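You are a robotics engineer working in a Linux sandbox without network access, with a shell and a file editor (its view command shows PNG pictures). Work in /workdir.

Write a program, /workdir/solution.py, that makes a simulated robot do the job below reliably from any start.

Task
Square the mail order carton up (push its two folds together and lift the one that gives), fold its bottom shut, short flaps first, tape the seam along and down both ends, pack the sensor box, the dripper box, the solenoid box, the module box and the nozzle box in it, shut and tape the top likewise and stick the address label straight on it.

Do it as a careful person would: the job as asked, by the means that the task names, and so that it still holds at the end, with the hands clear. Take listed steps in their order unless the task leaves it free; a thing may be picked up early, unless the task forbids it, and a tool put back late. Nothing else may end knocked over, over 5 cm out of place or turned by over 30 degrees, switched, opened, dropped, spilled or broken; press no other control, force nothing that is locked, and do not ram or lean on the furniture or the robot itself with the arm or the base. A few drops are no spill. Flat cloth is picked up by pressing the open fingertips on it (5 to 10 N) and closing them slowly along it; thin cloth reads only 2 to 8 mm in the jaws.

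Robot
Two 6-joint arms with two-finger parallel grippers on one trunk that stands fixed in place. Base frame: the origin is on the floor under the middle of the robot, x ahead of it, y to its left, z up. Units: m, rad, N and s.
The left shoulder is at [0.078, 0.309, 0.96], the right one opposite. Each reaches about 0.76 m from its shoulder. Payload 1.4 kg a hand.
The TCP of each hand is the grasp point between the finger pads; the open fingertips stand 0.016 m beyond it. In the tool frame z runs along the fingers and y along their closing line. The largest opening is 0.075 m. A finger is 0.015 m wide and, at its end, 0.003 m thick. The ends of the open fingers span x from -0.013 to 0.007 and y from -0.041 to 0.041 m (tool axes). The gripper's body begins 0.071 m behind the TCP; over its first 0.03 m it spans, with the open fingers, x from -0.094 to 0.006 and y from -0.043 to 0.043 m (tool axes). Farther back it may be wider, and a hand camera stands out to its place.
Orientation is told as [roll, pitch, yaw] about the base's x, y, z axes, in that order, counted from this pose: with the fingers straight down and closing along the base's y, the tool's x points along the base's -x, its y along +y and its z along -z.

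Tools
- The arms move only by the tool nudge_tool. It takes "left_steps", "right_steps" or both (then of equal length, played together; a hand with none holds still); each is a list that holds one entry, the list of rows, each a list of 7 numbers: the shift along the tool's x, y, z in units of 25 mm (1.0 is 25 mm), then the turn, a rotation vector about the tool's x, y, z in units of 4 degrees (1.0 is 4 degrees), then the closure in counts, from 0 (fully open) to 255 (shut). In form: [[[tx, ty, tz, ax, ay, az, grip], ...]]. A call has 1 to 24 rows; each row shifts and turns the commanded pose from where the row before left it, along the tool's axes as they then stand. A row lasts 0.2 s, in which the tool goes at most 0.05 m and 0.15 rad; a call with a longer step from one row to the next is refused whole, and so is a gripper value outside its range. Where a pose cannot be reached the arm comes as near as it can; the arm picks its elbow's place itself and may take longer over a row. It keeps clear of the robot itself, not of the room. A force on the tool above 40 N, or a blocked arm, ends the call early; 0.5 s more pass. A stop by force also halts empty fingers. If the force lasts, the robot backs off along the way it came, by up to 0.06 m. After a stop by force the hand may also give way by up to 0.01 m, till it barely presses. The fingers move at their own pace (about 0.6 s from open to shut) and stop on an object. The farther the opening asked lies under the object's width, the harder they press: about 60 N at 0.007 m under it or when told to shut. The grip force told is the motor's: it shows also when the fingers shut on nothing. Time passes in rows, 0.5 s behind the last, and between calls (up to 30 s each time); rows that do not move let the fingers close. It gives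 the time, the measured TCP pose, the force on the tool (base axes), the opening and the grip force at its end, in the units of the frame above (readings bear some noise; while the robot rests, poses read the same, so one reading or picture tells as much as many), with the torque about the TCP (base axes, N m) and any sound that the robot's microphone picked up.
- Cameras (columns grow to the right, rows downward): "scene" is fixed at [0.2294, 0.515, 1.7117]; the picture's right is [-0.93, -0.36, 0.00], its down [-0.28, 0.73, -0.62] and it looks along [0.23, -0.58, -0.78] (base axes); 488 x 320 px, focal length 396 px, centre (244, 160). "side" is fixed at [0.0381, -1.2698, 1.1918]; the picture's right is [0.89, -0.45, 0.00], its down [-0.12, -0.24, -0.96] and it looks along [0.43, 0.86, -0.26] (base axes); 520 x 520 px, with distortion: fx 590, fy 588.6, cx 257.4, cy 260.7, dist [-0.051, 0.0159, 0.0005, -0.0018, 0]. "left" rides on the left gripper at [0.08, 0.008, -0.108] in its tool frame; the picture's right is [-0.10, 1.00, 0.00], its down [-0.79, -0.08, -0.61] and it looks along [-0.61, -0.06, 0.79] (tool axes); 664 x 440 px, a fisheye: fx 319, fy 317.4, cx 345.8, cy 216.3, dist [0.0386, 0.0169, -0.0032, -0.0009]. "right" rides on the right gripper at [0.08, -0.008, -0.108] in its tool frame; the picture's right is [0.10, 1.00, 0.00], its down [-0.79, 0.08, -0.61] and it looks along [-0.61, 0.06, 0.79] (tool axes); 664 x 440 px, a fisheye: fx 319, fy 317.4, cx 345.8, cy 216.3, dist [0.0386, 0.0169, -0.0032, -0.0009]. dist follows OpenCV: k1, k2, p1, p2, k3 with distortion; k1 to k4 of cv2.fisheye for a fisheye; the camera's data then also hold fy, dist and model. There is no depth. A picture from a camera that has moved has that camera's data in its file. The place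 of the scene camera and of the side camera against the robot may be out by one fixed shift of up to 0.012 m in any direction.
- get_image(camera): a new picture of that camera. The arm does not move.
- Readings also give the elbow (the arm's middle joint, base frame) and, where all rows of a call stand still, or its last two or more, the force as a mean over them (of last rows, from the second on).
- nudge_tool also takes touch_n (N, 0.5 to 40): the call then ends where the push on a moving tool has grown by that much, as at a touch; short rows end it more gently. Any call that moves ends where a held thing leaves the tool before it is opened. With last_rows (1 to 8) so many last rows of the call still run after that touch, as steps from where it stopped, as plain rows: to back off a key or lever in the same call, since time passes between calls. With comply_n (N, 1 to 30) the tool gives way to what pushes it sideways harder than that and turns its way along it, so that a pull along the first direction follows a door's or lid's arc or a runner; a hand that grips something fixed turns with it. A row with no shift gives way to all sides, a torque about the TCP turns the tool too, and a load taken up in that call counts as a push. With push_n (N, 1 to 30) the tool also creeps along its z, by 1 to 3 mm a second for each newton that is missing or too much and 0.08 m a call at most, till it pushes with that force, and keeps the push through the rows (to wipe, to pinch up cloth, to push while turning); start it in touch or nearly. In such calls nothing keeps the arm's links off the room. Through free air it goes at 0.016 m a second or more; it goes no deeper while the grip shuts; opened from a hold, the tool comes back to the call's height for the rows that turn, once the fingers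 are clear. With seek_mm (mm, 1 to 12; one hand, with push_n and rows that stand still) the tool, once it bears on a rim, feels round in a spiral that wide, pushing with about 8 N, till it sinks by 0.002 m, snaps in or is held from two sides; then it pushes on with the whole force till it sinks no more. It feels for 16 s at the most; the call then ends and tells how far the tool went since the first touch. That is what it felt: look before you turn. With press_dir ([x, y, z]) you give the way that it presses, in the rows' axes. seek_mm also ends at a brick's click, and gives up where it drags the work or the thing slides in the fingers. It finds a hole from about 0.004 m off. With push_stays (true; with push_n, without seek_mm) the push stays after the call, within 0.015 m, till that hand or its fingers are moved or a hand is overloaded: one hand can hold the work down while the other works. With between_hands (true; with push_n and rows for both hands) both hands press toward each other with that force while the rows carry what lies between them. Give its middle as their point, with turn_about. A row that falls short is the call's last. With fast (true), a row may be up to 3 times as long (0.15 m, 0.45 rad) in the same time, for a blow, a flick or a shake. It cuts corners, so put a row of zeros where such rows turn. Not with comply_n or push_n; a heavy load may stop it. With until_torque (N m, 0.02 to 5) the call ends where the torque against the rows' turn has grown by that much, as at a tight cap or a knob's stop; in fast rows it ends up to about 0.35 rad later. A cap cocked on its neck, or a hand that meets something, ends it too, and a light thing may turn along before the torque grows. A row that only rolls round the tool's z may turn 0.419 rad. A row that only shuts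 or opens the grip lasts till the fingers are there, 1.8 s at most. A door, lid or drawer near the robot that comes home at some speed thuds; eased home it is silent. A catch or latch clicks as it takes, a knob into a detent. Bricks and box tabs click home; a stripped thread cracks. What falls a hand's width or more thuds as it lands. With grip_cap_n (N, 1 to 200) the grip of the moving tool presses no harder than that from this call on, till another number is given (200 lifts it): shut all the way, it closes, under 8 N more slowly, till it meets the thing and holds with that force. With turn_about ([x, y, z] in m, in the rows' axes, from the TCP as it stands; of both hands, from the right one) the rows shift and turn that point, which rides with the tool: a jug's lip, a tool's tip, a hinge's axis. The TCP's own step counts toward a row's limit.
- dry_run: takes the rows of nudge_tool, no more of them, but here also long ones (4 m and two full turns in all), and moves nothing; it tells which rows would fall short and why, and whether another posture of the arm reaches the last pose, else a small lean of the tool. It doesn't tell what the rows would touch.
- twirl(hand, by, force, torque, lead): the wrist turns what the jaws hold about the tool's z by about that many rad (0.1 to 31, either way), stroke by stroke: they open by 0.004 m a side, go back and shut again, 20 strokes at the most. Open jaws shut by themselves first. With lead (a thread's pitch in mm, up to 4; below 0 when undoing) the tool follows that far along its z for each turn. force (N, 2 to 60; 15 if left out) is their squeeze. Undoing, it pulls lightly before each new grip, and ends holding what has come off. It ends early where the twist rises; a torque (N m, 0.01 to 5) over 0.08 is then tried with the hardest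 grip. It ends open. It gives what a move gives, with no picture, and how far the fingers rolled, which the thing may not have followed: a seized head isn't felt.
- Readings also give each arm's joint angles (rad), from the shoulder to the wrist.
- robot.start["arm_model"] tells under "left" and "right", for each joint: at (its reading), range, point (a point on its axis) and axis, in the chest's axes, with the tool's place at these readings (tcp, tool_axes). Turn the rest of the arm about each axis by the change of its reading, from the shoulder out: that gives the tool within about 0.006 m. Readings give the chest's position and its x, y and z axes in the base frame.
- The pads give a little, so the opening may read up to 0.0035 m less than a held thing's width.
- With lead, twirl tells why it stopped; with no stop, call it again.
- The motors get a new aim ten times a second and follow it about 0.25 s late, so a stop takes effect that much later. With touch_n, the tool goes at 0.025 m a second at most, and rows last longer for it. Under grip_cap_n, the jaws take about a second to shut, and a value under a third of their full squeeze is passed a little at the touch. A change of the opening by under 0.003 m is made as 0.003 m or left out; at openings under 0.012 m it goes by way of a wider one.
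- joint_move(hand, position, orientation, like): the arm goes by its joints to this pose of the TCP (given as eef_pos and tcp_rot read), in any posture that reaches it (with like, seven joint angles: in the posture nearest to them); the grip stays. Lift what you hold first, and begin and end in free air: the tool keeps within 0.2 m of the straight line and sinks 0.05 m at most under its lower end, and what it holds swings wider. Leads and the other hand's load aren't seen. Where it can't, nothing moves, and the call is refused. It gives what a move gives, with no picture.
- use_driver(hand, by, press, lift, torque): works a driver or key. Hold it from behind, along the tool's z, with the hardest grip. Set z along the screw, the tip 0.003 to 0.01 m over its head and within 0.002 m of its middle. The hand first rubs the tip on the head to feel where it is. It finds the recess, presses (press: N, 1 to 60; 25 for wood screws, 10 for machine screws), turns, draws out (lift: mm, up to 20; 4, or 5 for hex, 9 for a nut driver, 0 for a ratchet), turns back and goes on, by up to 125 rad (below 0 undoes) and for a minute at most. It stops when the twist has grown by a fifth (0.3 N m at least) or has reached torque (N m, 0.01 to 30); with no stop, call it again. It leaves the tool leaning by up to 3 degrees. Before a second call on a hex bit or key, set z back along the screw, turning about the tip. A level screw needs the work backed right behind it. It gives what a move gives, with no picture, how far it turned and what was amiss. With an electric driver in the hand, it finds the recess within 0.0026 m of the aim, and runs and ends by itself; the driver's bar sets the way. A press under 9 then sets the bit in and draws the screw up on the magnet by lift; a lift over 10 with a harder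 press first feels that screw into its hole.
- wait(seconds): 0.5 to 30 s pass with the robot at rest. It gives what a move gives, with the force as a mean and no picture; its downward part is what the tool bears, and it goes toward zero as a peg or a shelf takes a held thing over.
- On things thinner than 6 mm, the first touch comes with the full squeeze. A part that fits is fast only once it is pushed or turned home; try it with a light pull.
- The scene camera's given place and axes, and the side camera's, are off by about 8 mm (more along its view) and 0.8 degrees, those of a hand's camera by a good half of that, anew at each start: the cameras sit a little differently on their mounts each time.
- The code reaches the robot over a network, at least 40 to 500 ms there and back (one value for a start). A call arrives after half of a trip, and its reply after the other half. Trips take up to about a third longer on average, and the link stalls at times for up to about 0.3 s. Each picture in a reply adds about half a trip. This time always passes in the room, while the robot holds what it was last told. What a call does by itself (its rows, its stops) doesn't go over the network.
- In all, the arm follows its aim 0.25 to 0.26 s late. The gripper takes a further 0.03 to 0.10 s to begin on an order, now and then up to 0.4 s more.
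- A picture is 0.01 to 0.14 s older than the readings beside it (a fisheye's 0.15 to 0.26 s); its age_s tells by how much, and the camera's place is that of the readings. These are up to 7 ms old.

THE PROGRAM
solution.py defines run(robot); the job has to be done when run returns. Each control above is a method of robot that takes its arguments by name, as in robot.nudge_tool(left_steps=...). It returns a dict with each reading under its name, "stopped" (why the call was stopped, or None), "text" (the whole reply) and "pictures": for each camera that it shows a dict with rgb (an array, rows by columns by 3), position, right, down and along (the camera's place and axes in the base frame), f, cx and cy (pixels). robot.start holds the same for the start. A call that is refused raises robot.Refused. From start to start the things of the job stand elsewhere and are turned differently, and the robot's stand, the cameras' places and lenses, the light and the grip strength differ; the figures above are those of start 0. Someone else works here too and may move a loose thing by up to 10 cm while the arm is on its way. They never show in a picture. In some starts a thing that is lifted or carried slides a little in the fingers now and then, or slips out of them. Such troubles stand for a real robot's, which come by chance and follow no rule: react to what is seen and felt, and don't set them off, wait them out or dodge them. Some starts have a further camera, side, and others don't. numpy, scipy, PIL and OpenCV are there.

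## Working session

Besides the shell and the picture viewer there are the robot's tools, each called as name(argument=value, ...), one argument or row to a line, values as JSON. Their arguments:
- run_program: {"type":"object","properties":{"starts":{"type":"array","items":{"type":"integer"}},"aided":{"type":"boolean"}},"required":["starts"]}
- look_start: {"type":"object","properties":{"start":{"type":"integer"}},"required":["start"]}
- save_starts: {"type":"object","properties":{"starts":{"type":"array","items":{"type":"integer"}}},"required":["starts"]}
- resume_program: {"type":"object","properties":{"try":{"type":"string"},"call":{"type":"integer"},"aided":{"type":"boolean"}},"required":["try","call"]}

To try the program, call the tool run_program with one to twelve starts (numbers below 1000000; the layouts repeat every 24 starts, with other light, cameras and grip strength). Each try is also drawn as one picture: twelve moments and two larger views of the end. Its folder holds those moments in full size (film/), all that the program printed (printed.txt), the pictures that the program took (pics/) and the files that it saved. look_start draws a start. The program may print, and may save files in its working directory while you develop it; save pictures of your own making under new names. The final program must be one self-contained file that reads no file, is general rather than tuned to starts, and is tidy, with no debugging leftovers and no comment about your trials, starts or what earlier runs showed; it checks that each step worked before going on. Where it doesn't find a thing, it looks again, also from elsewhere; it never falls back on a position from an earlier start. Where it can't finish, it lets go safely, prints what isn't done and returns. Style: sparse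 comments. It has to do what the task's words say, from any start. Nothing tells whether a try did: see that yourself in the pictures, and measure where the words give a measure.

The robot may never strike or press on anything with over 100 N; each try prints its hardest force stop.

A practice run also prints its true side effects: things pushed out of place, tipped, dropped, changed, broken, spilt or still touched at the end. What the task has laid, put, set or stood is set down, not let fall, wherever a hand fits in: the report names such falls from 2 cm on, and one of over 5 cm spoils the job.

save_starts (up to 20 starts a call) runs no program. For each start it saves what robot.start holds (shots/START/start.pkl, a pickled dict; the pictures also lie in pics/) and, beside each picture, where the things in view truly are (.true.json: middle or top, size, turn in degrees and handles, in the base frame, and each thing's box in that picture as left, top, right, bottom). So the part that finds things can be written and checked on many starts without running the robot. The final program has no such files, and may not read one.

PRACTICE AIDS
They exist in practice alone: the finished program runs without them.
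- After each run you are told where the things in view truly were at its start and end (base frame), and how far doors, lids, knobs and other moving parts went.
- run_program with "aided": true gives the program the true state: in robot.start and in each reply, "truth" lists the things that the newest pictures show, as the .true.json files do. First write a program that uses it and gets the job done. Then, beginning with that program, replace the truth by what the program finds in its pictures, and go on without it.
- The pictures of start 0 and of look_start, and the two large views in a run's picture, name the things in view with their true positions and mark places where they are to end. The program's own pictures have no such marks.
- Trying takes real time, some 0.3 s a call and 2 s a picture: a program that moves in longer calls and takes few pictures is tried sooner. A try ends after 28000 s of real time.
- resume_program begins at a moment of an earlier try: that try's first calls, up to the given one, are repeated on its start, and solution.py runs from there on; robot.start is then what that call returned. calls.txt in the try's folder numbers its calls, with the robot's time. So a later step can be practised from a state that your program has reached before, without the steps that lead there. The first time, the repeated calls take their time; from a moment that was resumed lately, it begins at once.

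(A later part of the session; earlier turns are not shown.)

```bash
cd /workdir && cat src/see.py src/carton.py
```

```text
# ---------------------------------------------------------------- finding things in pictures
# colours as log(R/G) and log(B/G), counted from the table's
COLOURS = [("table", 0, 0), ("grey", 0.13, -0.12), ("card", 0.33, -0.41), ("tape", 0.52, -0.7), ("red", 0.9, -0.13), ("red", 0.55, -0.13),
           ("blue", -0.3, 0.4), ("green", -0.5, -0.42), ("green", -0.2, -0.3), ("teal", -0.5, -0.09), ("yellow", 0.33, -0.95),
           ("yellow", 0.22, -0.6), ("purple", 0.33, 0.48)]
KINDS = [*dict.fromkeys(colour[0] for colour in COLOURS), "white", "dark", "hidden"]
KIND_OF = np.array([KINDS.index(colour[0]) for colour in COLOURS], np.uint8)[
    norm(grid(*[np.arange(-80, 80) / 50] * 2).T[:, None] - [colour[1:] for colour in COLOURS]).argmin(1)].reshape(160, 160)
TABLE_SPOTS = grid(np.linspace(0.38, 0.8, 30), np.linspace(-0.75, 0.35, 70), (TABLE,)).T


def worth(rest=-0.25, **given):
    """What a point of a model gains by falling on each kind of pixel."""
    return np.array([{"table": -1, "dark": 0, "hidden": 0, **given}.get(kind, rest) for kind in KINDS], np.float32)


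def among(*kinds):
    return np.isin(KINDS, kinds)


def table_colour(tone):
    """The table's colour in a picture that shows much of the carton too: the two lie a known step apart."""
    cells = tone[::3, ::3].reshape(-1, 3)
    counts = cv2.GaussianBlur(np.histogram2d(*cells[cells[:, 2] > 4.2, :2].T, 80, [[-0.8, 0.8]] * 2)[0], (0, 0), 1)
    both = counts * np.roll(counts, (-16, 20), (0, 1))
    return np.r_[np.array(divmod(both.argmax(), 80)) * 0.02 - 0.79, 5.0]


class Shot(View):
    """A picture whose pixels are sorted by colour; the robot, given as spheres, hides some."""

    def __init__(self, pic, T, spheres, tint=None):
        super().__init__(pic)
        self.T = T
        logs = np.log(cv2.GaussianBlur(self.rgb.astype(np.float32), (0, 0), 0.7) + 8)
        tone = logs @ np.array([[1, 0, 1 / 3], [-1, -1, 1 / 3], [0, 1, 1 / 3]], np.float32)
        uv = self.project(TABLE_SPOTS)
        table = self.sample(tone, uv[np.all((uv > 0) & (uv < self.size - 1), 1)])[0]
        self.tint = table_colour(tone) if tint is None else tint
        like = table[(norm(table[:, :2] - self.tint[:2]) < 0.05) & (table[:, 2] > 4.2)]
        if len(like) > 40:
            self.tint = np.median(like, 0)
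        self.tone = tone - self.tint.astype(np.float32)
        u, v, light = cv2.split(self.tone)
        self.kind = KIND_OF[tuple(np.clip(c * 50 + 80.5, 0, 159).astype(np.int16) for c in (u, v))]
        self.kind[(self.kind == 1) & (light > 0.08) | (self.kind < 2) & (logs[..., 0] > 5.49)] = KINDS.index("white")
        self.kind[(self.kind < 2) & (light < -0.6)] = KINDS.index("dark")
        self.kind[cv2.morphologyEx((self.kind == 0).astype(np.uint8), cv2.MORPH_TOPHAT, np.ones((5, 5))) > 0] = KINDS.index("grey")
        near = np.zeros_like(self.kind)
        for level, swell in ((1, 1.9), (2, 1.1)):
            for centre, p, radius in zip(self.project(spheres[0]), apply(inv(T), spheres[0]), spheres[1]):
                if p[2] > 0.3 * norm(p) and norm(p) > radius + 0.03:
                    cv2.circle(near, centre.astype(int).tolist(), int(self.f[0] * (swell * radius / norm(p) + 0.012 * (3 - level))), level, -1)
        self.kind[near + (self.kind == KINDS.index("dark")) > 1] = KINDS.index("hidden")
        self.kind[[0, -1]] = self.kind[:, [0, -1]] = KINDS.index("hidden")

    def kinds(self, uv):
        at = np.clip(uv + 0.5, 0, self.size - 1).astype(np.int32)
        return self.kind[at[..., 1], at[..., 0]]

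    def edges(self, uv, normal, span, inside, rim):
        """Looks along normals for an edge of a thing of the inside colours: gives its offset, its strength, and if it could show."""
        t = np.arange(-math.ceil(span.max()) - 3, math.ceil(span.max()) + 4.0)
        line = uv[:, None] + normal[:, None] * t[:, None]
        aside = normal[:, None, ::-1] * [1.0, -1.0]
        tone = sum(self.sample(self.tone, line + k * aside) for k in (-1.2, 0, 1.2)) / 3
        step = norm((tone[:, 3:-1] - tone[:, 1:-3]) * [1.5, 1.5, 1])
        before, here, after = step[:, :-2], step[:, 1:-1], step[:, 2:]
        kind, t = self.kinds(line), t[3:-3]
        blind = among("hidden", *["dark"] * (not inside[KINDS.index("white")]))[kind]
        inner, outer = inside[kind[:, :-6]] | inside[kind[:, 1:-5]], inside[kind[:, 6:]] & inside[kind[:, 5:-1]]
        fits = np.where(rim[:, None], inner & ~outer & ~blind[:, 6:], (inner | outer) & (kind[:, 3:-3] != len(KINDS) - 1))
        strength = np.minimum(here / 0.3, 1) * (fits & (here >= before) & (here >= after) & (np.abs(t) <= span[:, None]))
        rows, k = np.arange(len(uv)), np.argmax(strength / (1 + (t / span[:, None]) ** 2), 1)
        a, b, c = before[rows, k], here[rows, k], after[rows, k]
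        middle = len(t) // 2
        return t[k] + 0.5 * (a - c) / np.minimum(a - 2 * b + c, -1e-6), strength[rows, k], ~blind[:, middle:middle + 7:6].any(1)


def hit_depth(origin, dirs, poses, halves):
    """Distance along each ray to the nearest box (inf where it misses all)."""
    o = ((origin - poses[:, None, :3, 3]) @ poses[:, :3, :3])[:, 0].T[..., None]
    per = 1 / (np.moveaxis(poses[:, :3, :3], 2, 0) @ dirs.T + 1e-12)
    middle, half = -o * per, np.abs(halves.T[..., None] * per)
    near, far = (middle - half).max(0), (middle + half).min(0)
    return np.where((near <= far) & (far > 0), near, np.inf).min(0)


def edge_samples(halves, step):
    """Points along the boxes' edges: box index, place and direction in the box's frame."""
    parts = []
    for (box, half), a in itertools.product(enumerate(halves), range(3)):
        if half[a] > 0.005:
            n = max(2, int(2 * half[a] / step))
            pts = np.roll(grid((np.arange(n) + 0.5) / n * 2 - 1, (-1, 1), (-1, 1)).T, a, 1) * half
            parts.append((np.full(len(pts), box), pts, np.tile(np.eye(3)[a], (len(pts), 1))))
    return [np.concatenate(part) for part in zip(*parts)]


def place(poses, idx, pts):
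    T = np.take(poses[..., :3, :], idx, -3)
    return T[..., 0] * pts[:, :1] + T[..., 1] * pts[:, 1:2] + T[..., 2] * pts[:, 2:] + T[..., 3]


def in_view(shot, points, ahead, poses, halves):
    """Pixels, picture normals and distances of edge points, and which of them the boxes leave in view."""
    uv = shot.project(points)
    along = shot.project(ahead) - uv
    rays, far = unit(points - shot.T[:3, 3]), norm(points - shot.T[:3, 3])
    seen = np.all((uv > 4) & (uv < shot.size - 5), 1) & (norm(along) * far > 0.25 * shot.f[0] * norm(ahead - points))
    seen &= hit_depth(shot.T[:3, 3], rays, poses, halves) > far - 0.002
    return uv, unit(along[:, ::-1] * [1, -1] + 1e-9), far, seen


def scan(shots, points, gains, make, axes, count=1):
    """Searches a grid for poses at which the points fall well on their colours; gives the best few with their scores."""
    gains = np.broadcast_to(gains, (len(points), len(KINDS)))

    def score(X):
        T = make(X)
        P = points @ np.swapaxes(T[:, :3, :3], 1, 2) + T[:, None, :3, 3]
        return sum(gains[np.arange(len(points)), shot.kinds(shot.project(P))].mean(1) for shot in shots)

    cells, step = grid(*axes).T, np.array([axis[1] - axis[0] for axis in axes])
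    moves, scores, found = grid(*[(-1, 0, 1)] * len(axes)).T * step, score(cells), []
    for _ in range(count):
        X = cells[np.argsort(-scores)[:12]]
        for level in (2, 4):
            X = np.unique((X[:, None] + moves / level).reshape(-1, len(axes)), axis=0)
            rated = score(X)
            X = X[np.argsort(-rated)[:12]]
        found.append((X[0], rated.max()))
        scores[np.all(np.abs(cells - X[0]) < 2.1 * step, 1)] = -np.inf
    return found


def fit(shots, shape, halves, sigma, inside, spans, x=None, inner=False, step=0.008):
    """Fits the parameters of boxes to the edges in the shots; gives them, their information and the share of the outline found."""
    idx, pts, dirs = edge_samples(halves, step)
    prior = np.diag(np.asarray(sigma, float) ** -2)
    x = np.zeros(len(sigma)) if x is None else x
    for span in spans:
        poses = np.array([shape(x + 1e-4 * e) for e in np.eye(len(x) + 1, len(x), -1)])
        points, ahead = place(poses, idx, pts), place(poses[0], idx, pts + 0.002 * dirs)
        rows = []
        for shot in shots:
            uv, normal, far, seen = in_view(shot, points[0], ahead, poses[0], halves)
            k = np.flatnonzero(seen)
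            if len(k) > 3:
                rays = shot.rays(uv[k] + normal[k] * np.array([0.1, 2.5, -0.1, -2.5])[:, None, None]).reshape(-1, 3)
                plus, minus = np.isfinite(hit_depth(shot.T[:3, 3], rays, poses[0], halves)).reshape(2, 2, -1).any(1)
                normal[k[plus]] *= -1
                k, rim = k[inner | (plus != minus)], (plus != minus)[inner | (plus != minus)]
            if len(k) > 3:
                reach = np.maximum(span * shot.f[0] / far[k], 2.5)
                slopes = ((shot.project(points[1:, k]) - uv[k]) * normal[k]).sum(-1).T / 1e-4
                rows.append((slopes, reach, rim, *shot.edges(uv[k], normal[k], reach, inside, rim)))
        if not rows:
            return x, prior, 0.0
        J, reach, rim, offset, strength, open_view = (np.concatenate(column) for column in zip(*rows))
        dx = np.zeros(len(x))
        for share in (0.6, 0.4, 0.25, 0.25):
            scale = np.maximum(share * reach, 0.8)
            weight = strength * np.where(rim, 1, 0.4) / (scale ** 2 + (offset - J @ dx) ** 2) / (1 + ((offset - J @ dx) / scale) ** 2 / 4)
            info = (J.T * weight) @ J / 4 + prior
            dx = np.linalg.solve(info, J.T @ (weight * offset) / 4 - prior @ x)
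        x = x + dx
    found = (strength > 0.3) & (np.abs(offset - J @ dx) < 0.6 * reach)
    return x, info, (found & rim & open_view).sum() / ((rim & open_view).sum() + 6)


def planar(x):
    x = np.asarray(x, float)
    return pose(x[..., :3] * [1, 1, 0], rz(x[..., 2]))


def face_points(poses, halves, count):
    """Points strewn over the boxes' faces, the more the nearer to an edge."""
    rng = np.random.default_rng(1)
    areas = (np.prod(halves, -1, keepdims=True) / halves).ravel()
    box, axis = np.divmod(np.searchsorted(np.cumsum(areas) / areas.sum(), (np.arange(count) + 0.5) / count), 3)
    pts = np.sin(rng.uniform(-1.3, 1.3, (count, 3)))
    pts[np.arange(count), axis] = np.where(axis == 2, 1, np.sign(pts[np.arange(count), axis]))
    return place(np.asarray(poses), box, pts * np.asarray(halves)[box])


# ---------------------------------------------------------------- the things on the table
BOXES = {"sensor": ("blue", (0.085, 0.05, 0.04)), "dripper": ("green", (0.075, 0.048, 0.035)), "solenoid": ("red", (0.065, 0.045, 0.04)),
         "module": ("teal", (0.06, 0.042, 0.032)), "nozzle": ("yellow", (0.06, 0.04, 0.03))}
CARD_COLOURS, ON_CARD = among("card", "tape"), worth(-0.7, card=0.4, tape=0)
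LABEL, LABEL_HIGH = np.array([0.057, 0.038]), TABLE + 0.075
FEEDER = pose([0.026, 0, -0.0375]), np.array([0.059, 0.06, 0.0375])
GUN_HIGH, HUB, HANDLE = TABLE + 0.029, (np.array([0.036, 0.008, 0.026]), 0.036), (pose([-0.089, -0.0175, 0]), np.array([0.063, 0.009, 0.015]))
BOARD = pose([0, 0, 0], ry(-60 * D2R)) @ pose([0.15, 0, 0]), np.array([0.152, 0.212, 0.001])


def around(centre, reach, step):
    return centre + np.arange(-math.ceil(reach / step), math.ceil(reach / step) + 1) * step


def surest(finds):
    return max(finds, key=lambda found: found[-1])


def find(shots, parts, colours, points, gains, high, axes, guess, spans=(0.008, 0.004, 0.003)):
    """Finds a thing that stands on the table: its pose, its half sizes and how sure that is.

    Away from where it is expected, a find counts only as far as one picture shows the whole thing from near by.
    """
    poses, halves = (np.array(column) for column in zip(*parts))

    def settled(T):
        x, _, share = fit(shots, lambda x: T @ planar(x) @ poses, halves, (0.008, 0.008, 0.15), among(*colours), spans, step=0.005)
        T = T @ planar(x)
        if guess is not None and np.all(np.array(apart(T, guess)) < [0.015, 0.15]):
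            return T, halves[0], 1.2 * share
        sight = max(np.mean(shot.kinds(shot.project(apply(T, points))) != KINDS.index("hidden"))
                    * min(1, shot.f[0] / norm(T[:3, 3] - shot.T[:3, 3]) / 600) ** 0.5 for shot in shots)
        return T, halves[0], share * min(1, sight / 0.85) ** 2

    starts = [pose(high * EZ) @ planar(x) for x, _ in scan(shots, points, gains, lambda X: pose(high * EZ) @ planar(X), axes, 4)]
    return surest(settled(T) for T in starts + ([] if guess is None or abs(guess[2, 3] - high) > 0.001 else [guess]))


def area(centre, reach, step):
    return [around(c, r, step) for c, r in zip(centre, np.broadcast_to(reach, 2))]


def find_box(shots, name, centre, reach, guess=None, floor=TABLE):
    """Finds a box by its colour, on its bottom or, failing that, on a side or an end."""
    colour, size = BOXES[name]
    lump = face_points([np.eye(4)], [0.4 * np.array(size)], 33)
    spot, amount = scan(shots, lump, worth(0, table=0, **{colour: 1}), lambda X: pose(np.c_[X, np.full(len(X), floor + 0.02)]),
                        area(centre, reach, 0.015))[0]
    gains, finds = worth(-0.4, white=0.35, grey=0.2, **{colour: 0.5}), []
    for order in ((0, 1, 2), (0, 2, 1), (1, 2, 0)):
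        half = np.take(size, order) / 2
        T, _, share = find(shots, [(np.eye(4), half)], (colour, "white"), face_points([np.eye(4)], [half], 100), gains, floor + half[2],
                           [*area(spot, 0.04, 0.008), np.arange(12) * math.pi / 12], guess, (0.012, 0.007, 0.004, 0.003))
        finds.append((T, half, share * (amount > 0.08) - 0.1 * bool(finds)))
        if share > 0.75:
            break
    return surest(finds)


def find_gun(shots, centre, reach, guess=None):
    middle, radius = HUB
    ring = rz(np.arange(12) * math.pi / 6)[..., 0]
    hub = [(pose(middle, rz(k * math.pi / 6)), radius * np.array([0.975, 0.26, 0.03])) for k in range(6)]
    red = np.vstack([middle + 0.8 * radius * ring, face_points(*zip(HANDLE), 30)])
    gains = np.array([worth(red=1)] * len(red) + [worth(tape=1, card=0.7)] * len(ring))
    return find(shots, [HANDLE, *hub], ("red",), np.vstack([red, middle + 0.047 * ring]), gains, GUN_HIGH,
                [*area(centre, reach, 0.02), around(0, 3, 0.2)], guess)


def find_feeder(shots, centre, reach, guess=None):
    half = np.r_[LABEL, 0.0002]
    sheet, sides = face_points([np.eye(4)], [half], 50), face_points(*zip(FEEDER), 90)
    sides = sides[(sides[:, 2] < -0.04) & (sides[:, 0] > 0)]
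    gains = np.array([worth(white=0.6, grey=0.3, dark=-0.3)] * len(sheet) + [worth(-0.5, dark=0.6, table=-0.7)] * len(sides))
    return find(shots, [(np.eye(4), half)], ("white",), np.vstack([sheet, sides]), gains, LABEL_HIGH,
                [*area(centre, reach, 0.02), around(0, 1.2, 0.2)], guess)


def find_board(shots, centre, reach, guess=None):
    points = face_points(*zip(BOARD), 120)
    return find(shots, [BOARD], ("white",), points, worth(white=1, grey=0), TABLE,
                [*area(centre, reach, 0.03), around(0, 0.6, 0.15)], guess, (0.02, 0.01, 0.006))


def find_thing(shots, name, *where):
    if name in BOXES:
        return find_box(shots, name, *where)
    return {"gun": find_gun, "feeder": find_feeder, "board": find_board}[name](shots, *where)


def find_edge(shots, points, way, places):
    """Where the table begins, going one way from these points."""
    probe = np.vstack([points + off * way for off in (0.005, 0.015, 0.025, -0.005, -0.015, -0.025)])
    gains = np.repeat([worth(0, table=1), worth(0, table=-1)], len(probe) // 2, 0)
    return scan(shots, probe, gains, lambda X: pose(X * way), [places])[0][0][0]


def altered(carton, x):
    """The carton shifted, turned and sheared by the first four of x, and its upper flaps bent by the rest."""
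    M, flaps = pose(carton.middle[:3, 3]), carton.flaps.copy()
    flaps[carton.upper, :len(x) - 4] += x[4:]
    carton = carton.but(shear=carton.shear + x[3], flaps=flaps)
    return carton.but(T=M @ planar(x) @ inv(M) @ carton.T)


def flap_evidence(shots, carton, wall, angles):
    """How well the pictures bear out each of these angles of an upper flap."""
    end, (poses, halves) = carton.upper, carton.plates()
    k, out = 4 + 4 * end + wall, 2 * end - 1
    hinge = poses[wall] @ pose(out * halves[wall, 0] * EX)
    frames, wide = hinge @ pose(np.zeros(3), ry(-out * angles)), halves[k, 1]
    free, sides = grid((FLAP,), np.linspace(-0.92, 0.92, 18) * wide, (0,)).T, grid(np.linspace(0.03, FLAP, 7), (-wide, wide), (0,)).T
    local, dirs = np.vstack([free, sides]) * [out, 1, 1], np.repeat([EY, EX], [len(free), len(sides)], 0)
    points, ahead, inner = ((p @ np.swapaxes(frames[:, :3, :3], 1, 2) + frames[:, None, :3, 3]).reshape(-1, 3)
                            for p in (local, local + 0.002 * dirs, local * [0.93, 0.93, 1]))
    total = np.zeros(len(points))
    for shot in shots:
        uv, normal, far, seen = in_view(shot, points, ahead, np.delete(poses, k, 0), np.delete(halves, k, 0))
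        if seen.any():
            span = np.maximum(0.003 * shot.f[0] / far[seen], 1.5)
            _, strength, open_view = shot.edges(uv[seen], normal[seen], span, CARD_COLOURS, np.zeros(seen.sum(), bool))
            total[seen] += (np.sqrt(strength) - 0.45) * open_view + 0.7 * np.minimum(ON_CARD[shot.kinds(shot.project(inner[seen]))], 0)
    return total.reshape(len(angles), -1).mean(1)


def find_carton(shots, guess, reach, turn, bent=True):
    """The carton near where and how it is expected, and the share of its outline found."""
    halves = guess.plates()[1]
    springy = bent and not guess.stands and not guess.taped and guess.shear > FLAT
    open_top = guess.stands and guess.taped <= guess.upper
    sigma = [0.015, 0.015, 0.1, 0.2 if springy else 1e-4 if guess.shear == FLAT else 0.04]

    def scanned(carton):
        M = pose(carton.middle[:3, 3])
        points = face_points(inv(M) @ carton.plates()[0], halves, 240)
        x, score = scan(shots, points, ON_CARD, lambda X: M @ planar(X), [*area((0, 0), reach, 0.024), around(0, turn, 0.14)])[0]
        return altered(carton, np.r_[x, 0]), score

    def fitted(carton, sigma, spans, inner=False):
        x, _, share = fit(shots, lambda x: altered(carton, x).plates()[0], halves, sigma, CARD_COLOURS, spans, inner=inner)
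        return altered(carton, x), share

    shears = np.unique(np.maximum(guess.shear + np.array([0, -0.3, 0.3, -0.6, -0.9, -1.2, -3] if springy else [0]), FLAT))
    starts = guess, surest(scanned(guess.but(shear=shear)) for shear in shears)[0]
    carton = surest(fitted(start, sigma, (0.016, 0.008, 0.005)) for start in starts)[0]
    if open_top and bent:
        angles = np.arange(-21, 142, 3) * D2R
        for wall in (0, 2, 1, 3) * 2:
            doubt = np.minimum(((angles - guess.flaps[guess.upper, wall]) / 0.6) ** 2, 1)
            carton = carton.folded(carton.upper, (wall,), angles[np.argmax(flap_evidence(shots, carton, wall, angles) - 0.15 * doubt)])
    carton, share = fitted(carton, sigma + [0.05] * 4 * open_top, (0.008, 0.004, 0.003), carton.stands)
    return carton.but(shear=FLAT) if carton.shear < 0.12 else carton, share


def tape_contrast(shot, S, along, up, normal):
    """How much the seam's band differs from the card beside it on a patch of the shut carton; 0 where that isn't in view."""
    x, z, y = grid(along, up, (-0.042, -0.035, -0.01, 0, 0.01, 0.035, 0.042))
    points, band = apply(S, np.c_[x, y, z]), np.abs(y) < 0.02
    uv = shot.project(points)
    seen = ~among("dark", "hidden")[shot.kinds(uv)] & (unit(shot.T[:3, 3] - points) @ S[:3, :3] @ normal > 0.15)
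    if min((seen & band).sum(), (seen & ~band).sum()) < 6:
        return 0.0
    tone = shot.sample(shot.tone, uv)[0]
    return norm(np.median(tone[seen & band], 0) - np.median(tone[seen & ~band], 0))


# ---------------------------------------------------------------- the carton's shape
TABLE = 0.74
LONG, WIDE, CARD = 0.24, 0.17, 0.0035
HIGH_LONG, HIGH_SHORT, FLAP, SLOT = 0.0505, 0.047, 0.0865, 0.002
WALLS = ("front", "right", "back", "left")  #dev
FLAT = 2 * D2R


def wall_frames(shear):
    """Wall frames in the carton's frame: x from bottom to top, z inward, origin on the card's mid-plane."""
    c, s = math.cos(shear), math.sin(shear)
    corners = np.array([[0, LONG / 2, 0], [0, -LONG / 2, 0], [0, -LONG / 2 - WIDE * c, WIDE * s],
                        [0, LONG / 2 - WIDE * c, WIDE * s]]) + [0, 0, CARD / 2]
    frames = []
    for i, turn in enumerate((0, -shear, math.pi, math.pi - shear)):
        R = rx(turn)
        frames.append(pose((corners[i] + corners[(i + 1) % 4]) / 2 - R[:, 2] * CARD / 2, R))
    return frames


def carton_plates(T, shear, bottom, top):
    """Poses and half sizes of the four walls, the four bottom flaps and the four top flaps."""
    poses, halves = [None] * 12, [None] * 12
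    for i, W in enumerate(wall_frames(shear)):
        W = T @ W
        high, half = (HIGH_SHORT, WIDE / 2) if i % 2 else (HIGH_LONG, LONG / 2)
        poses[i], halves[i] = W, (high, half, CARD / 2)
        for k, end, angle in ((4, -1, bottom[i]), (8, 1, top[i])):
            R = ry(-end * angle)
            poses[k + i] = W @ pose(np.array([end * high, 0, 0]) + end * FLAP / 2 * R[:, 0], R)
            halves[k + i] = (FLAP / 2, half - SLOT, CARD / 2)
    return np.array(poses), np.array(halves)


class Carton:
    """Its frame lies in the front wall: x runs from bottom to top, y along the seams, z toward the back wall."""

    def __init__(self, T, shear=FLAT, flaps=np.zeros((2, 4)), taped=0):
        self.T, self.shear, self.flaps, self.taped = T, shear, np.array(flaps, float), taped
        self.flaps[:taped] = math.pi / 2

    def but(self, **changes):
        return Carton(**{**vars(self), **changes})

    def plates(self):
        return carton_plates(self.T, self.shear, *self.flaps)

    def boxes(self, without=()):
        return [box for i, box in enumerate(zip(*self.plates())) if i not in without]

    @property
    def middle(self):
        return self.T @ pose([0, -WIDE / 2 * math.cos(self.shear), CARD / 2 + WIDE / 2 * math.sin(self.shear)])

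    def folded(self, end, walls, angle):
        flaps = self.flaps.copy()
        flaps[end, list(walls)] = angle
        return self.but(flaps=flaps)

    def on_flap(self, end, wall, radius, along=0.0, off=0.0):
        """A point on the outer face of a flap, counted from its crease."""
        return apply(self.plates()[0][4 + 4 * end + wall], [(2 * end - 1) * (radius - FLAP / 2), along, -CARD / 2 - off])

    @property
    def upper(self):
        return int(self.T[2, 0] > 0)

    @property
    def stands(self):
        return bool(abs(self.T[2, 0]) > 0.7)

    def toppled(self):
        """The carton as it would rest after slipping and falling to each of its four sides."""
        corners = np.vstack([apply(P, half * grid(*[(-1, 1)] * 3).T) for P, half in self.boxes()])
        for way in (sign * unit(axis * [1, 1, 0]) for axis in self.T[:3, :3].T if abs(axis[2]) < 0.7 for sign in (-1, 1)):
            edge = pose((corners @ way).max() * way + TABLE * EZ)
            yield self.but(T=edge @ pose(-0.1 * way, rotv(np.cross(EZ, way) * math.pi / 2)) @ inv(edge) @ self.T)

    def moved(self, M):
        self.T = M @ self.T
```

```bash
cd /workdir && sed -n 130,410p src/arm.py
```

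```text
        """Motor aims that lead the wanted joint path by the friction's lag and by the give under load and push."""
        qs = np.array(qs)
        leads, here = [], self.q
        for q in qs:
            moves = np.abs(q - here) > FINE
            self.way = np.where(moves, np.sign(q - here), self.way).astype(int)
            here = np.where(moves, q, here)
            leads.append(self.leads[self.way, np.arange(6)])
        self.wanted = qs[-1]
        return np.clip(qs + leads - self.sag(qs), Q_LO + 0.005, Q_HI - 0.005)

    def learn(self, gain):
        """Corrects the leads by what a move through free air has left over."""
        self.leads[self.way, np.arange(6)] += gain * np.clip(self.wanted - self.q, -0.02, 0.02)
        self.leads = np.clip(self.leads, LEADS - 0.025, LEADS + 0.025)

    @property
    def astray(self):
        return bool(np.any(np.array(apart(fk(self.hand, self.wanted), fk(self.hand, self.q))) > [0.017, 0.06]))

    @property
    def miss(self):
        return norm(apply(self.T, self.point) - apply(self.goal, self.point))


def closure(gap):
    return float(np.clip(255 * (1 - gap / 0.075), 0, 255))


def between_joints(a, b, t):
    return a + (b - a) * t


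def box_distance(points, boxes):
    """Signed distance from points to the nearest of the boxes, given as pairs of pose and half sizes."""
    nearest = np.full(points.shape[:-1], 1.0)
    for T, half in boxes:
        d = np.abs((points - T[:3, 3]) @ T[:3, :3]) - half
        nearest = np.minimum(nearest, norm(np.maximum(d, 0)) + np.minimum(d.max(-1), 0))
    return nearest


class Robot:
    """Moves both arms along paths of true tool poses."""

    def __init__(self, link):
        self.link = link
        self.left, self.right = Arm("left"), Arm("right")
        self.arms = (self.left, self.right)
        self.rng = np.random.default_rng(0)
        self.heard = set()
        self.read(link.start)

    def other(self, arm):
        return self.right if arm is self.left else self.left

    def read(self, reply):
        for arm in self.arms:
            arm.read(reply)
        self.heard.update(re.findall(r"\b(?:rip|snap|thud)\b", reply.get("text", "")))
        return reply

    def sync(self, arm):
        """Sets the motors' aim to where the arm is."""
        arm.push, arm.wanted = None, np.clip(arm.q, Q_LO + 0.01, Q_HI - 0.01)
        T = fk(arm.hand, arm.wanted - arm.sag(arm.wanted))
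        angles = Rot.from_matrix(T[:3, :3] @ DOWN).as_euler("xyz")
        try:
            self.read(self.link.joint_move(hand=arm.hand, position=T[:3, 3].tolist(), orientation=angles.tolist()))
            arm.q_cmd, arm.synced = ik(arm.hand, T)[0], True
        except self.link.Refused:
            print('   sync refused')  #dev
            arm.q_cmd, arm.synced = arm.q, False
        arm.goal = arm.T

    def play(self, paths, hold=1, grips=None):
        """Plays joint paths of equal length, one entry a row."""
        aims = {arm: np.vstack([arm.q_cmd, arm.commands(qs)]) for arm, qs in paths.items()}
        count = len(next(iter(aims.values())))
        parts = np.ones(count - 1)
        for arm, qs in aims.items():
            T = fk(arm.hand, qs)
            D = inv(T[:-1]) @ T[1:]
            parts = np.maximum(parts, np.ceil(np.maximum(norm(D[:, :3, 3]) / 0.044, norm(logr(D[:, :3, :3])) / 0.13)))
        at = np.r_[np.concatenate([i + np.arange(n) / n for i, n in enumerate(parts)]), [count - 1] * (hold + 1)]
        rows = {}
        for arm, qs in aims.items():
            aims[arm] = np.array([np.interp(at, np.arange(count), joint) for joint in qs.T]).T
            T = fk(arm.hand, aims[arm])
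            D = inv(T[:-1]) @ T[1:]
            rows[arm] = np.c_[D[:, :3, 3] / 0.025, logr(D[:, :3, :3]) / (4 * D2R), np.full(len(D), arm.grip)]
            if grips and arm in grips:
                rows[arm][-hold - 2:, 6] = arm.grip = closure(grips[arm])
        for k in range(0, len(at) - 1, 24):
            reply = self.read(self.link.nudge_tool(**{a.hand + "_steps": [rows[a][k:k + 24].tolist()] for a in rows}))
            for arm in rows:
                arm.q_cmd = aims[arm][k + 1:k + 25][-1]
            if reply["stopped"] or "short" in reply["text"]:
                print("stopped:", reply["stopped"], [l[:200] for l in reply["text"].split("\n") if "short" in l], [(a.hand, a.q.round(2), a.force) for a in rows])  #dev
                for arm in self.arms:
                    self.sync(arm)
                raise Failed("a move was stopped")

    def follow(self, ways, speed=0.12, hold=1, grips=None):
        """Moves through tool poses on straight lines; two hands go through their lists in step."""
        ways = {arm: [arm.goal, *np.reshape(w, (-1, 4, 4))] for arm, w in ways.items()}
        poses = {arm: [] for arm in ways}
        for i in range(1, max(len(w) for w in ways.values())):
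            legs = {arm: (w[min(i, len(w)) - 1], w[min(i, len(w) - 1)]) for arm, w in ways.items()}
            n = max(1, *(math.ceil(max(d, a / 4) / speed / 0.2 - 0.1) for d, a in (apart(*g) for g in legs.values())))
            for arm, (A, B) in legs.items():
                poses[arm] += [between(A, B, (k + 1) / n) for k in range(n)]
        paths = {}
        for arm, w in poses.items():
            paths[arm], margin = arm.solve(np.array(w))
            if margin.min() < -0.2:
                raise Failed("a pose is out of the %s arm's reach" % arm.hand)
            if margin.min() < 0: print('   reach', arm.hand, margin.min().round(2), paths[arm][margin.argmin()])  #dev
        for arm, w in ways.items():
            arm.goal = w[-1]
        return self.play(paths, hold, grips)

    def creep(self, ways, speed):
        """Goes through tool poses one by one, and makes up at each for what the fingertips were off by at the last."""
        offs = {arm: np.zeros(3) for arm in ways}
        for poses in zip(*ways.values()):
            self.follow({arm: pose(offs[arm]) @ T for arm, T in zip(ways, poses)}, speed, hold=2)
            print('      creep', *[((arm.tip - apply(T, arm.point)) * 1e3).round().astype(int) for arm, T in zip(ways, poses)])  #dev
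            for arm, T in zip(ways, poses):
                offs[arm] = np.clip(offs[arm] + 0.6 * (apply(T, arm.point) - arm.tip), -0.015, 0.015)

    def settle(self, *arms, hold=2):
        """Takes up what is left between the tools and their goals."""
        return self.play({arm: [arm.solve(arm.goal)[0]] for arm in arms}, hold)

    def realign(self, arm):
        """Clears what the motors' aim has strayed by."""
        print('   astray', self.link.n, arm.hand, np.round(apart(fk(arm.hand, arm.wanted), fk(arm.hand, arm.q)), 3), arm.wanted - arm.q, arm.force)  #dev
        goal = arm.goal
        self.sync(arm)
        arm.goal = goal

    def refine(self, *arms, within=0.0015):
        """Brings tools that touch nothing close to their goals."""
        for _ in range(3):
            arms = [arm for arm in arms if arm.miss > within]
            if not arms:
                break
            for arm in arms:
                if arm.astray:
                    self.realign(arm)
                else:
                    arm.learn(0.8)
            self.settle(*arms, hold=1)

    def jaws(self, gaps, **options):
        for arm, gap in gaps.items():
            arm.grip = closure(gap)
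        self.read(self.link.nudge_tool(**{a.hand + "_steps": [[[0.0] * 6 + [a.grip]] * 2] for a in gaps}, **options))

    def rooms(self, arm, q, avoid, touch=(), gap=None, partner=True):
        """Room between each sphere of the arm and the boxes to avoid, those that its fingertips may touch, and the other arm."""
        centres, radii = arm.body(q, gap)
        far = box_distance(centres, avoid)
        if len(avoid):
            hand = centres[..., :-11, :]
            own = np.minimum(norm(hand - arm.base + 0.01 * EZ) - 0.078, norm(hand[..., None, :] - centres[..., None, -3:, :]).min(-1) - 0.04)
            far[..., :-11] = np.minimum(far[..., :-11], own)
            far[..., :-3] = np.minimum(far[..., :-3], box_distance(centres[..., :-3, :], TRUNK))
        far[..., 4:] = np.minimum(far[..., 4:], box_distance(centres[..., 4:, :], touch) + 0.006)
        if partner is not False:
            other = self.other(arm)
            spots, size = other.body(other.q if partner is True else partner)
            d = (centres ** 2).sum(-1)[..., None] + (spots ** 2).sum(-1) - 2 * centres @ spots.T
            far = np.minimum(far, (np.sqrt(np.maximum(d, 0)) - size).min(-1) - 0.01)
        return far - radii

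    def clearance(self, arm, q, avoid, touch=(), gap=None, partner=True):
        return self.rooms(arm, q, avoid, touch, gap, partner).min(-1)

    def rate(self, arm, options, avoid, touch=(), gap=None, partner=True, keep=600, cost=0.0):
        """Scores rows of tool poses by their worst joint margin and room; 1 is ample, below 0 won't do."""
        q, margin = arm.solve(options)
        score = np.minimum(margin.min(-1) / 0.2, 1)
        best = np.argsort(cost - score)[:keep]
        best = best[score[best] > -0.5]
        room = np.full(len(score), -9.0)
        room[best] = self.clearance(arm, q[best], avoid, touch, gap, partner).min(-1) / 0.015
        return np.where(score > -0.5, np.minimum(score, room), score - 9)

    def choose(self, arm, options, avoid, touch=(), gap=None, partner=True, cost=0.0, what="a move"):
        score = self.rate(arm, options, avoid, touch, gap, partner, cost=cost)
        k = np.argmax(score + 2 * np.minimum(score - 0.1, 0) - cost - 10 * (score < -0.3))
        if score[k] < 0.6: print('   tight', what, arm.hand, score[k].round(2), arm.solve(options[k])[1].min().round(2))  #dev
        if score[k] < -0.3:
            raise Failed("the %s arm has no posture for %s" % (arm.hand, what))
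        return k

    def thread(self, arm, options, avoid, touch, gap, partner=None, cost=0.0, what="a move"):
        """Picks one tool pose for each waypoint, so that all have room and each lies near the one before."""
        layers = []
        for k, poses in enumerate(options):
            score = self.rate(arm, poses[:, None], avoid[k], touch[k], gap, False if partner is None else partner[k], 900)
            price = np.broadcast_to(cost, options.shape[:2])[k] + 2 * (1 - score) ** 2
            best = np.argsort(price)[:400]
            q, total, back = arm.solve(poses[best])[0], price[best], None
            if layers:
                step = ((q[:, None] - layers[-1][1]) ** 2).sum(-1)
                sums = layers[-1][2] + 2 * step + 4 * step ** 2
                total, back = total + sums.min(1), sums.argmin(1)
            layers.append((best, q, total, back, score[best]))
        i, way, worst = layers[-1][2].argmin(), [], 1.0
        for poses, (best, _, _, back, score) in zip(options[::-1], layers[::-1]):
            way.append(poses[best[i]])
            worst, i = min(worst, score[i]), i if back is None else back[i]
        if worst < 0.3: print('   tight', what, arm.hand, round(worst, 2))  #dev
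        if worst < -0.4:
            raise Failed("the %s arm has no posture for %s" % (arm.hand, what))
        return np.array(way[::-1])

    def route(self, arm, end, avoid, gap):
        """Joint waypoints to the end that keep clear of things, from two trees grown toward each other."""
        ends = np.array([arm.q, end])
        own = self.rooms(arm, ends, avoid, gap=gap)
        if own[1].min() < -0.008:
            raise Failed("the %s arm's place is taken" % arm.hand)

        def advance(a, b):
            qs = a + (b - a) * np.linspace(0, 1, 3 + int(np.abs(b - a).max() / 0.05))[:, None]
            near = np.abs(qs[:, None] - ends).max(-1)[..., None]
            need = np.minimum(room, (np.minimum(own, room) - 0.003 + 0.05 * near).min(1))
            blocked = np.flatnonzero(np.any(self.rooms(arm, qs, avoid, gap=gap) < need, 1))
            return (b, True) if not len(blocked) else (qs[max(0, blocked[0] - 2)], False)

        def extend(tree, q):
            parent = min(tree, key=lambda node: norm(node[-1] - q))
            q, arrived = advance(parent[-1], q)
            if arrived or norm(q - parent[-1]) > 0.05:
                tree.append(parent + [q])
                return tree[-1], arrived
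            return parent, False

        for room in (0.025, 0.016, 0.009, 0.003):
            if advance(*ends)[1]:
                return [end]
            trees = [[[q]] for q in ends]
            for i in range(300):
                side = i % 2
                q = between_joints(ends[side], ends[1 - side], self.rng.random() ** 2)
                q = q + self.rng.normal(size=6) * [0.3, 0.4, 0.4, 0.4, 0.3, 0.3] + [0, -0.3, 0, 0, 0, 0]
                first = extend(trees[side], np.clip(q, Q_LO + 0.1, Q_HI - 0.1))[0]
                second, met = extend(trees[1 - side], first[-1])
                if met:
                    path = (first + second[-2::-1])[::1 - 2 * side]
                    for _ in range(40):
                        (j, s), (k, t) = (divmod(x, 1) for x in np.sort(self.rng.random(2)) * (len(path) - 1))
                        j, k = int(j), int(k)
                        a, b = between_joints(*path[j:j + 2], s), between_joints(*path[k:k + 2], t)
                        if k > j and advance(a, b)[1]:
                            path = path[:j + 1] + [a, b] + path[k + 1:]
                    return path[1:]
        raise Failed("the %s arm finds no free way" % arm.hand)

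    def go(self, arm, T, avoid, gap=None, hold=1):
        """Moves to a tool pose by the joints, round whatever is in the way, the slower the nearer."""
        if arm.astray:
            self.realign(arm)
        end = np.clip(arm.solve(T)[0], Q_LO + 0.02, Q_HI - 0.02)
        early = gap is not None and self.clearance(arm, arm.q, avoid, gap=gap) > 0.008
        corners = np.array([arm.q] + self.route(arm, end, avoid, gap if early else arm.gap))
        if early:
            arm.grip = closure(gap)
        path = np.vstack([*(np.linspace(a, b, 1 + int(norm(b - a) / 0.04), endpoint=False) for a, b in zip(corners, corners[1:])), end])
        pace = np.clip(0.04 + 2.2 * self.clearance(arm, path[1:], avoid), 0.06, 0.14)
        rows = np.r_[0, np.cumsum(np.abs(np.diff(path, axis=0)).max(-1) / pace + 1e-6)]
        at = np.linspace(0, rows[-1], math.ceil(rows[-1]) + 1)[1:]
        arm.goal = T
        self.play({arm: np.array([np.interp(at, rows, joint) for joint in path.T]).T}, hold, None if gap is None else {arm: gap})
        if arm.astray:
            self.realign(arm)
            self.settle(arm)
```

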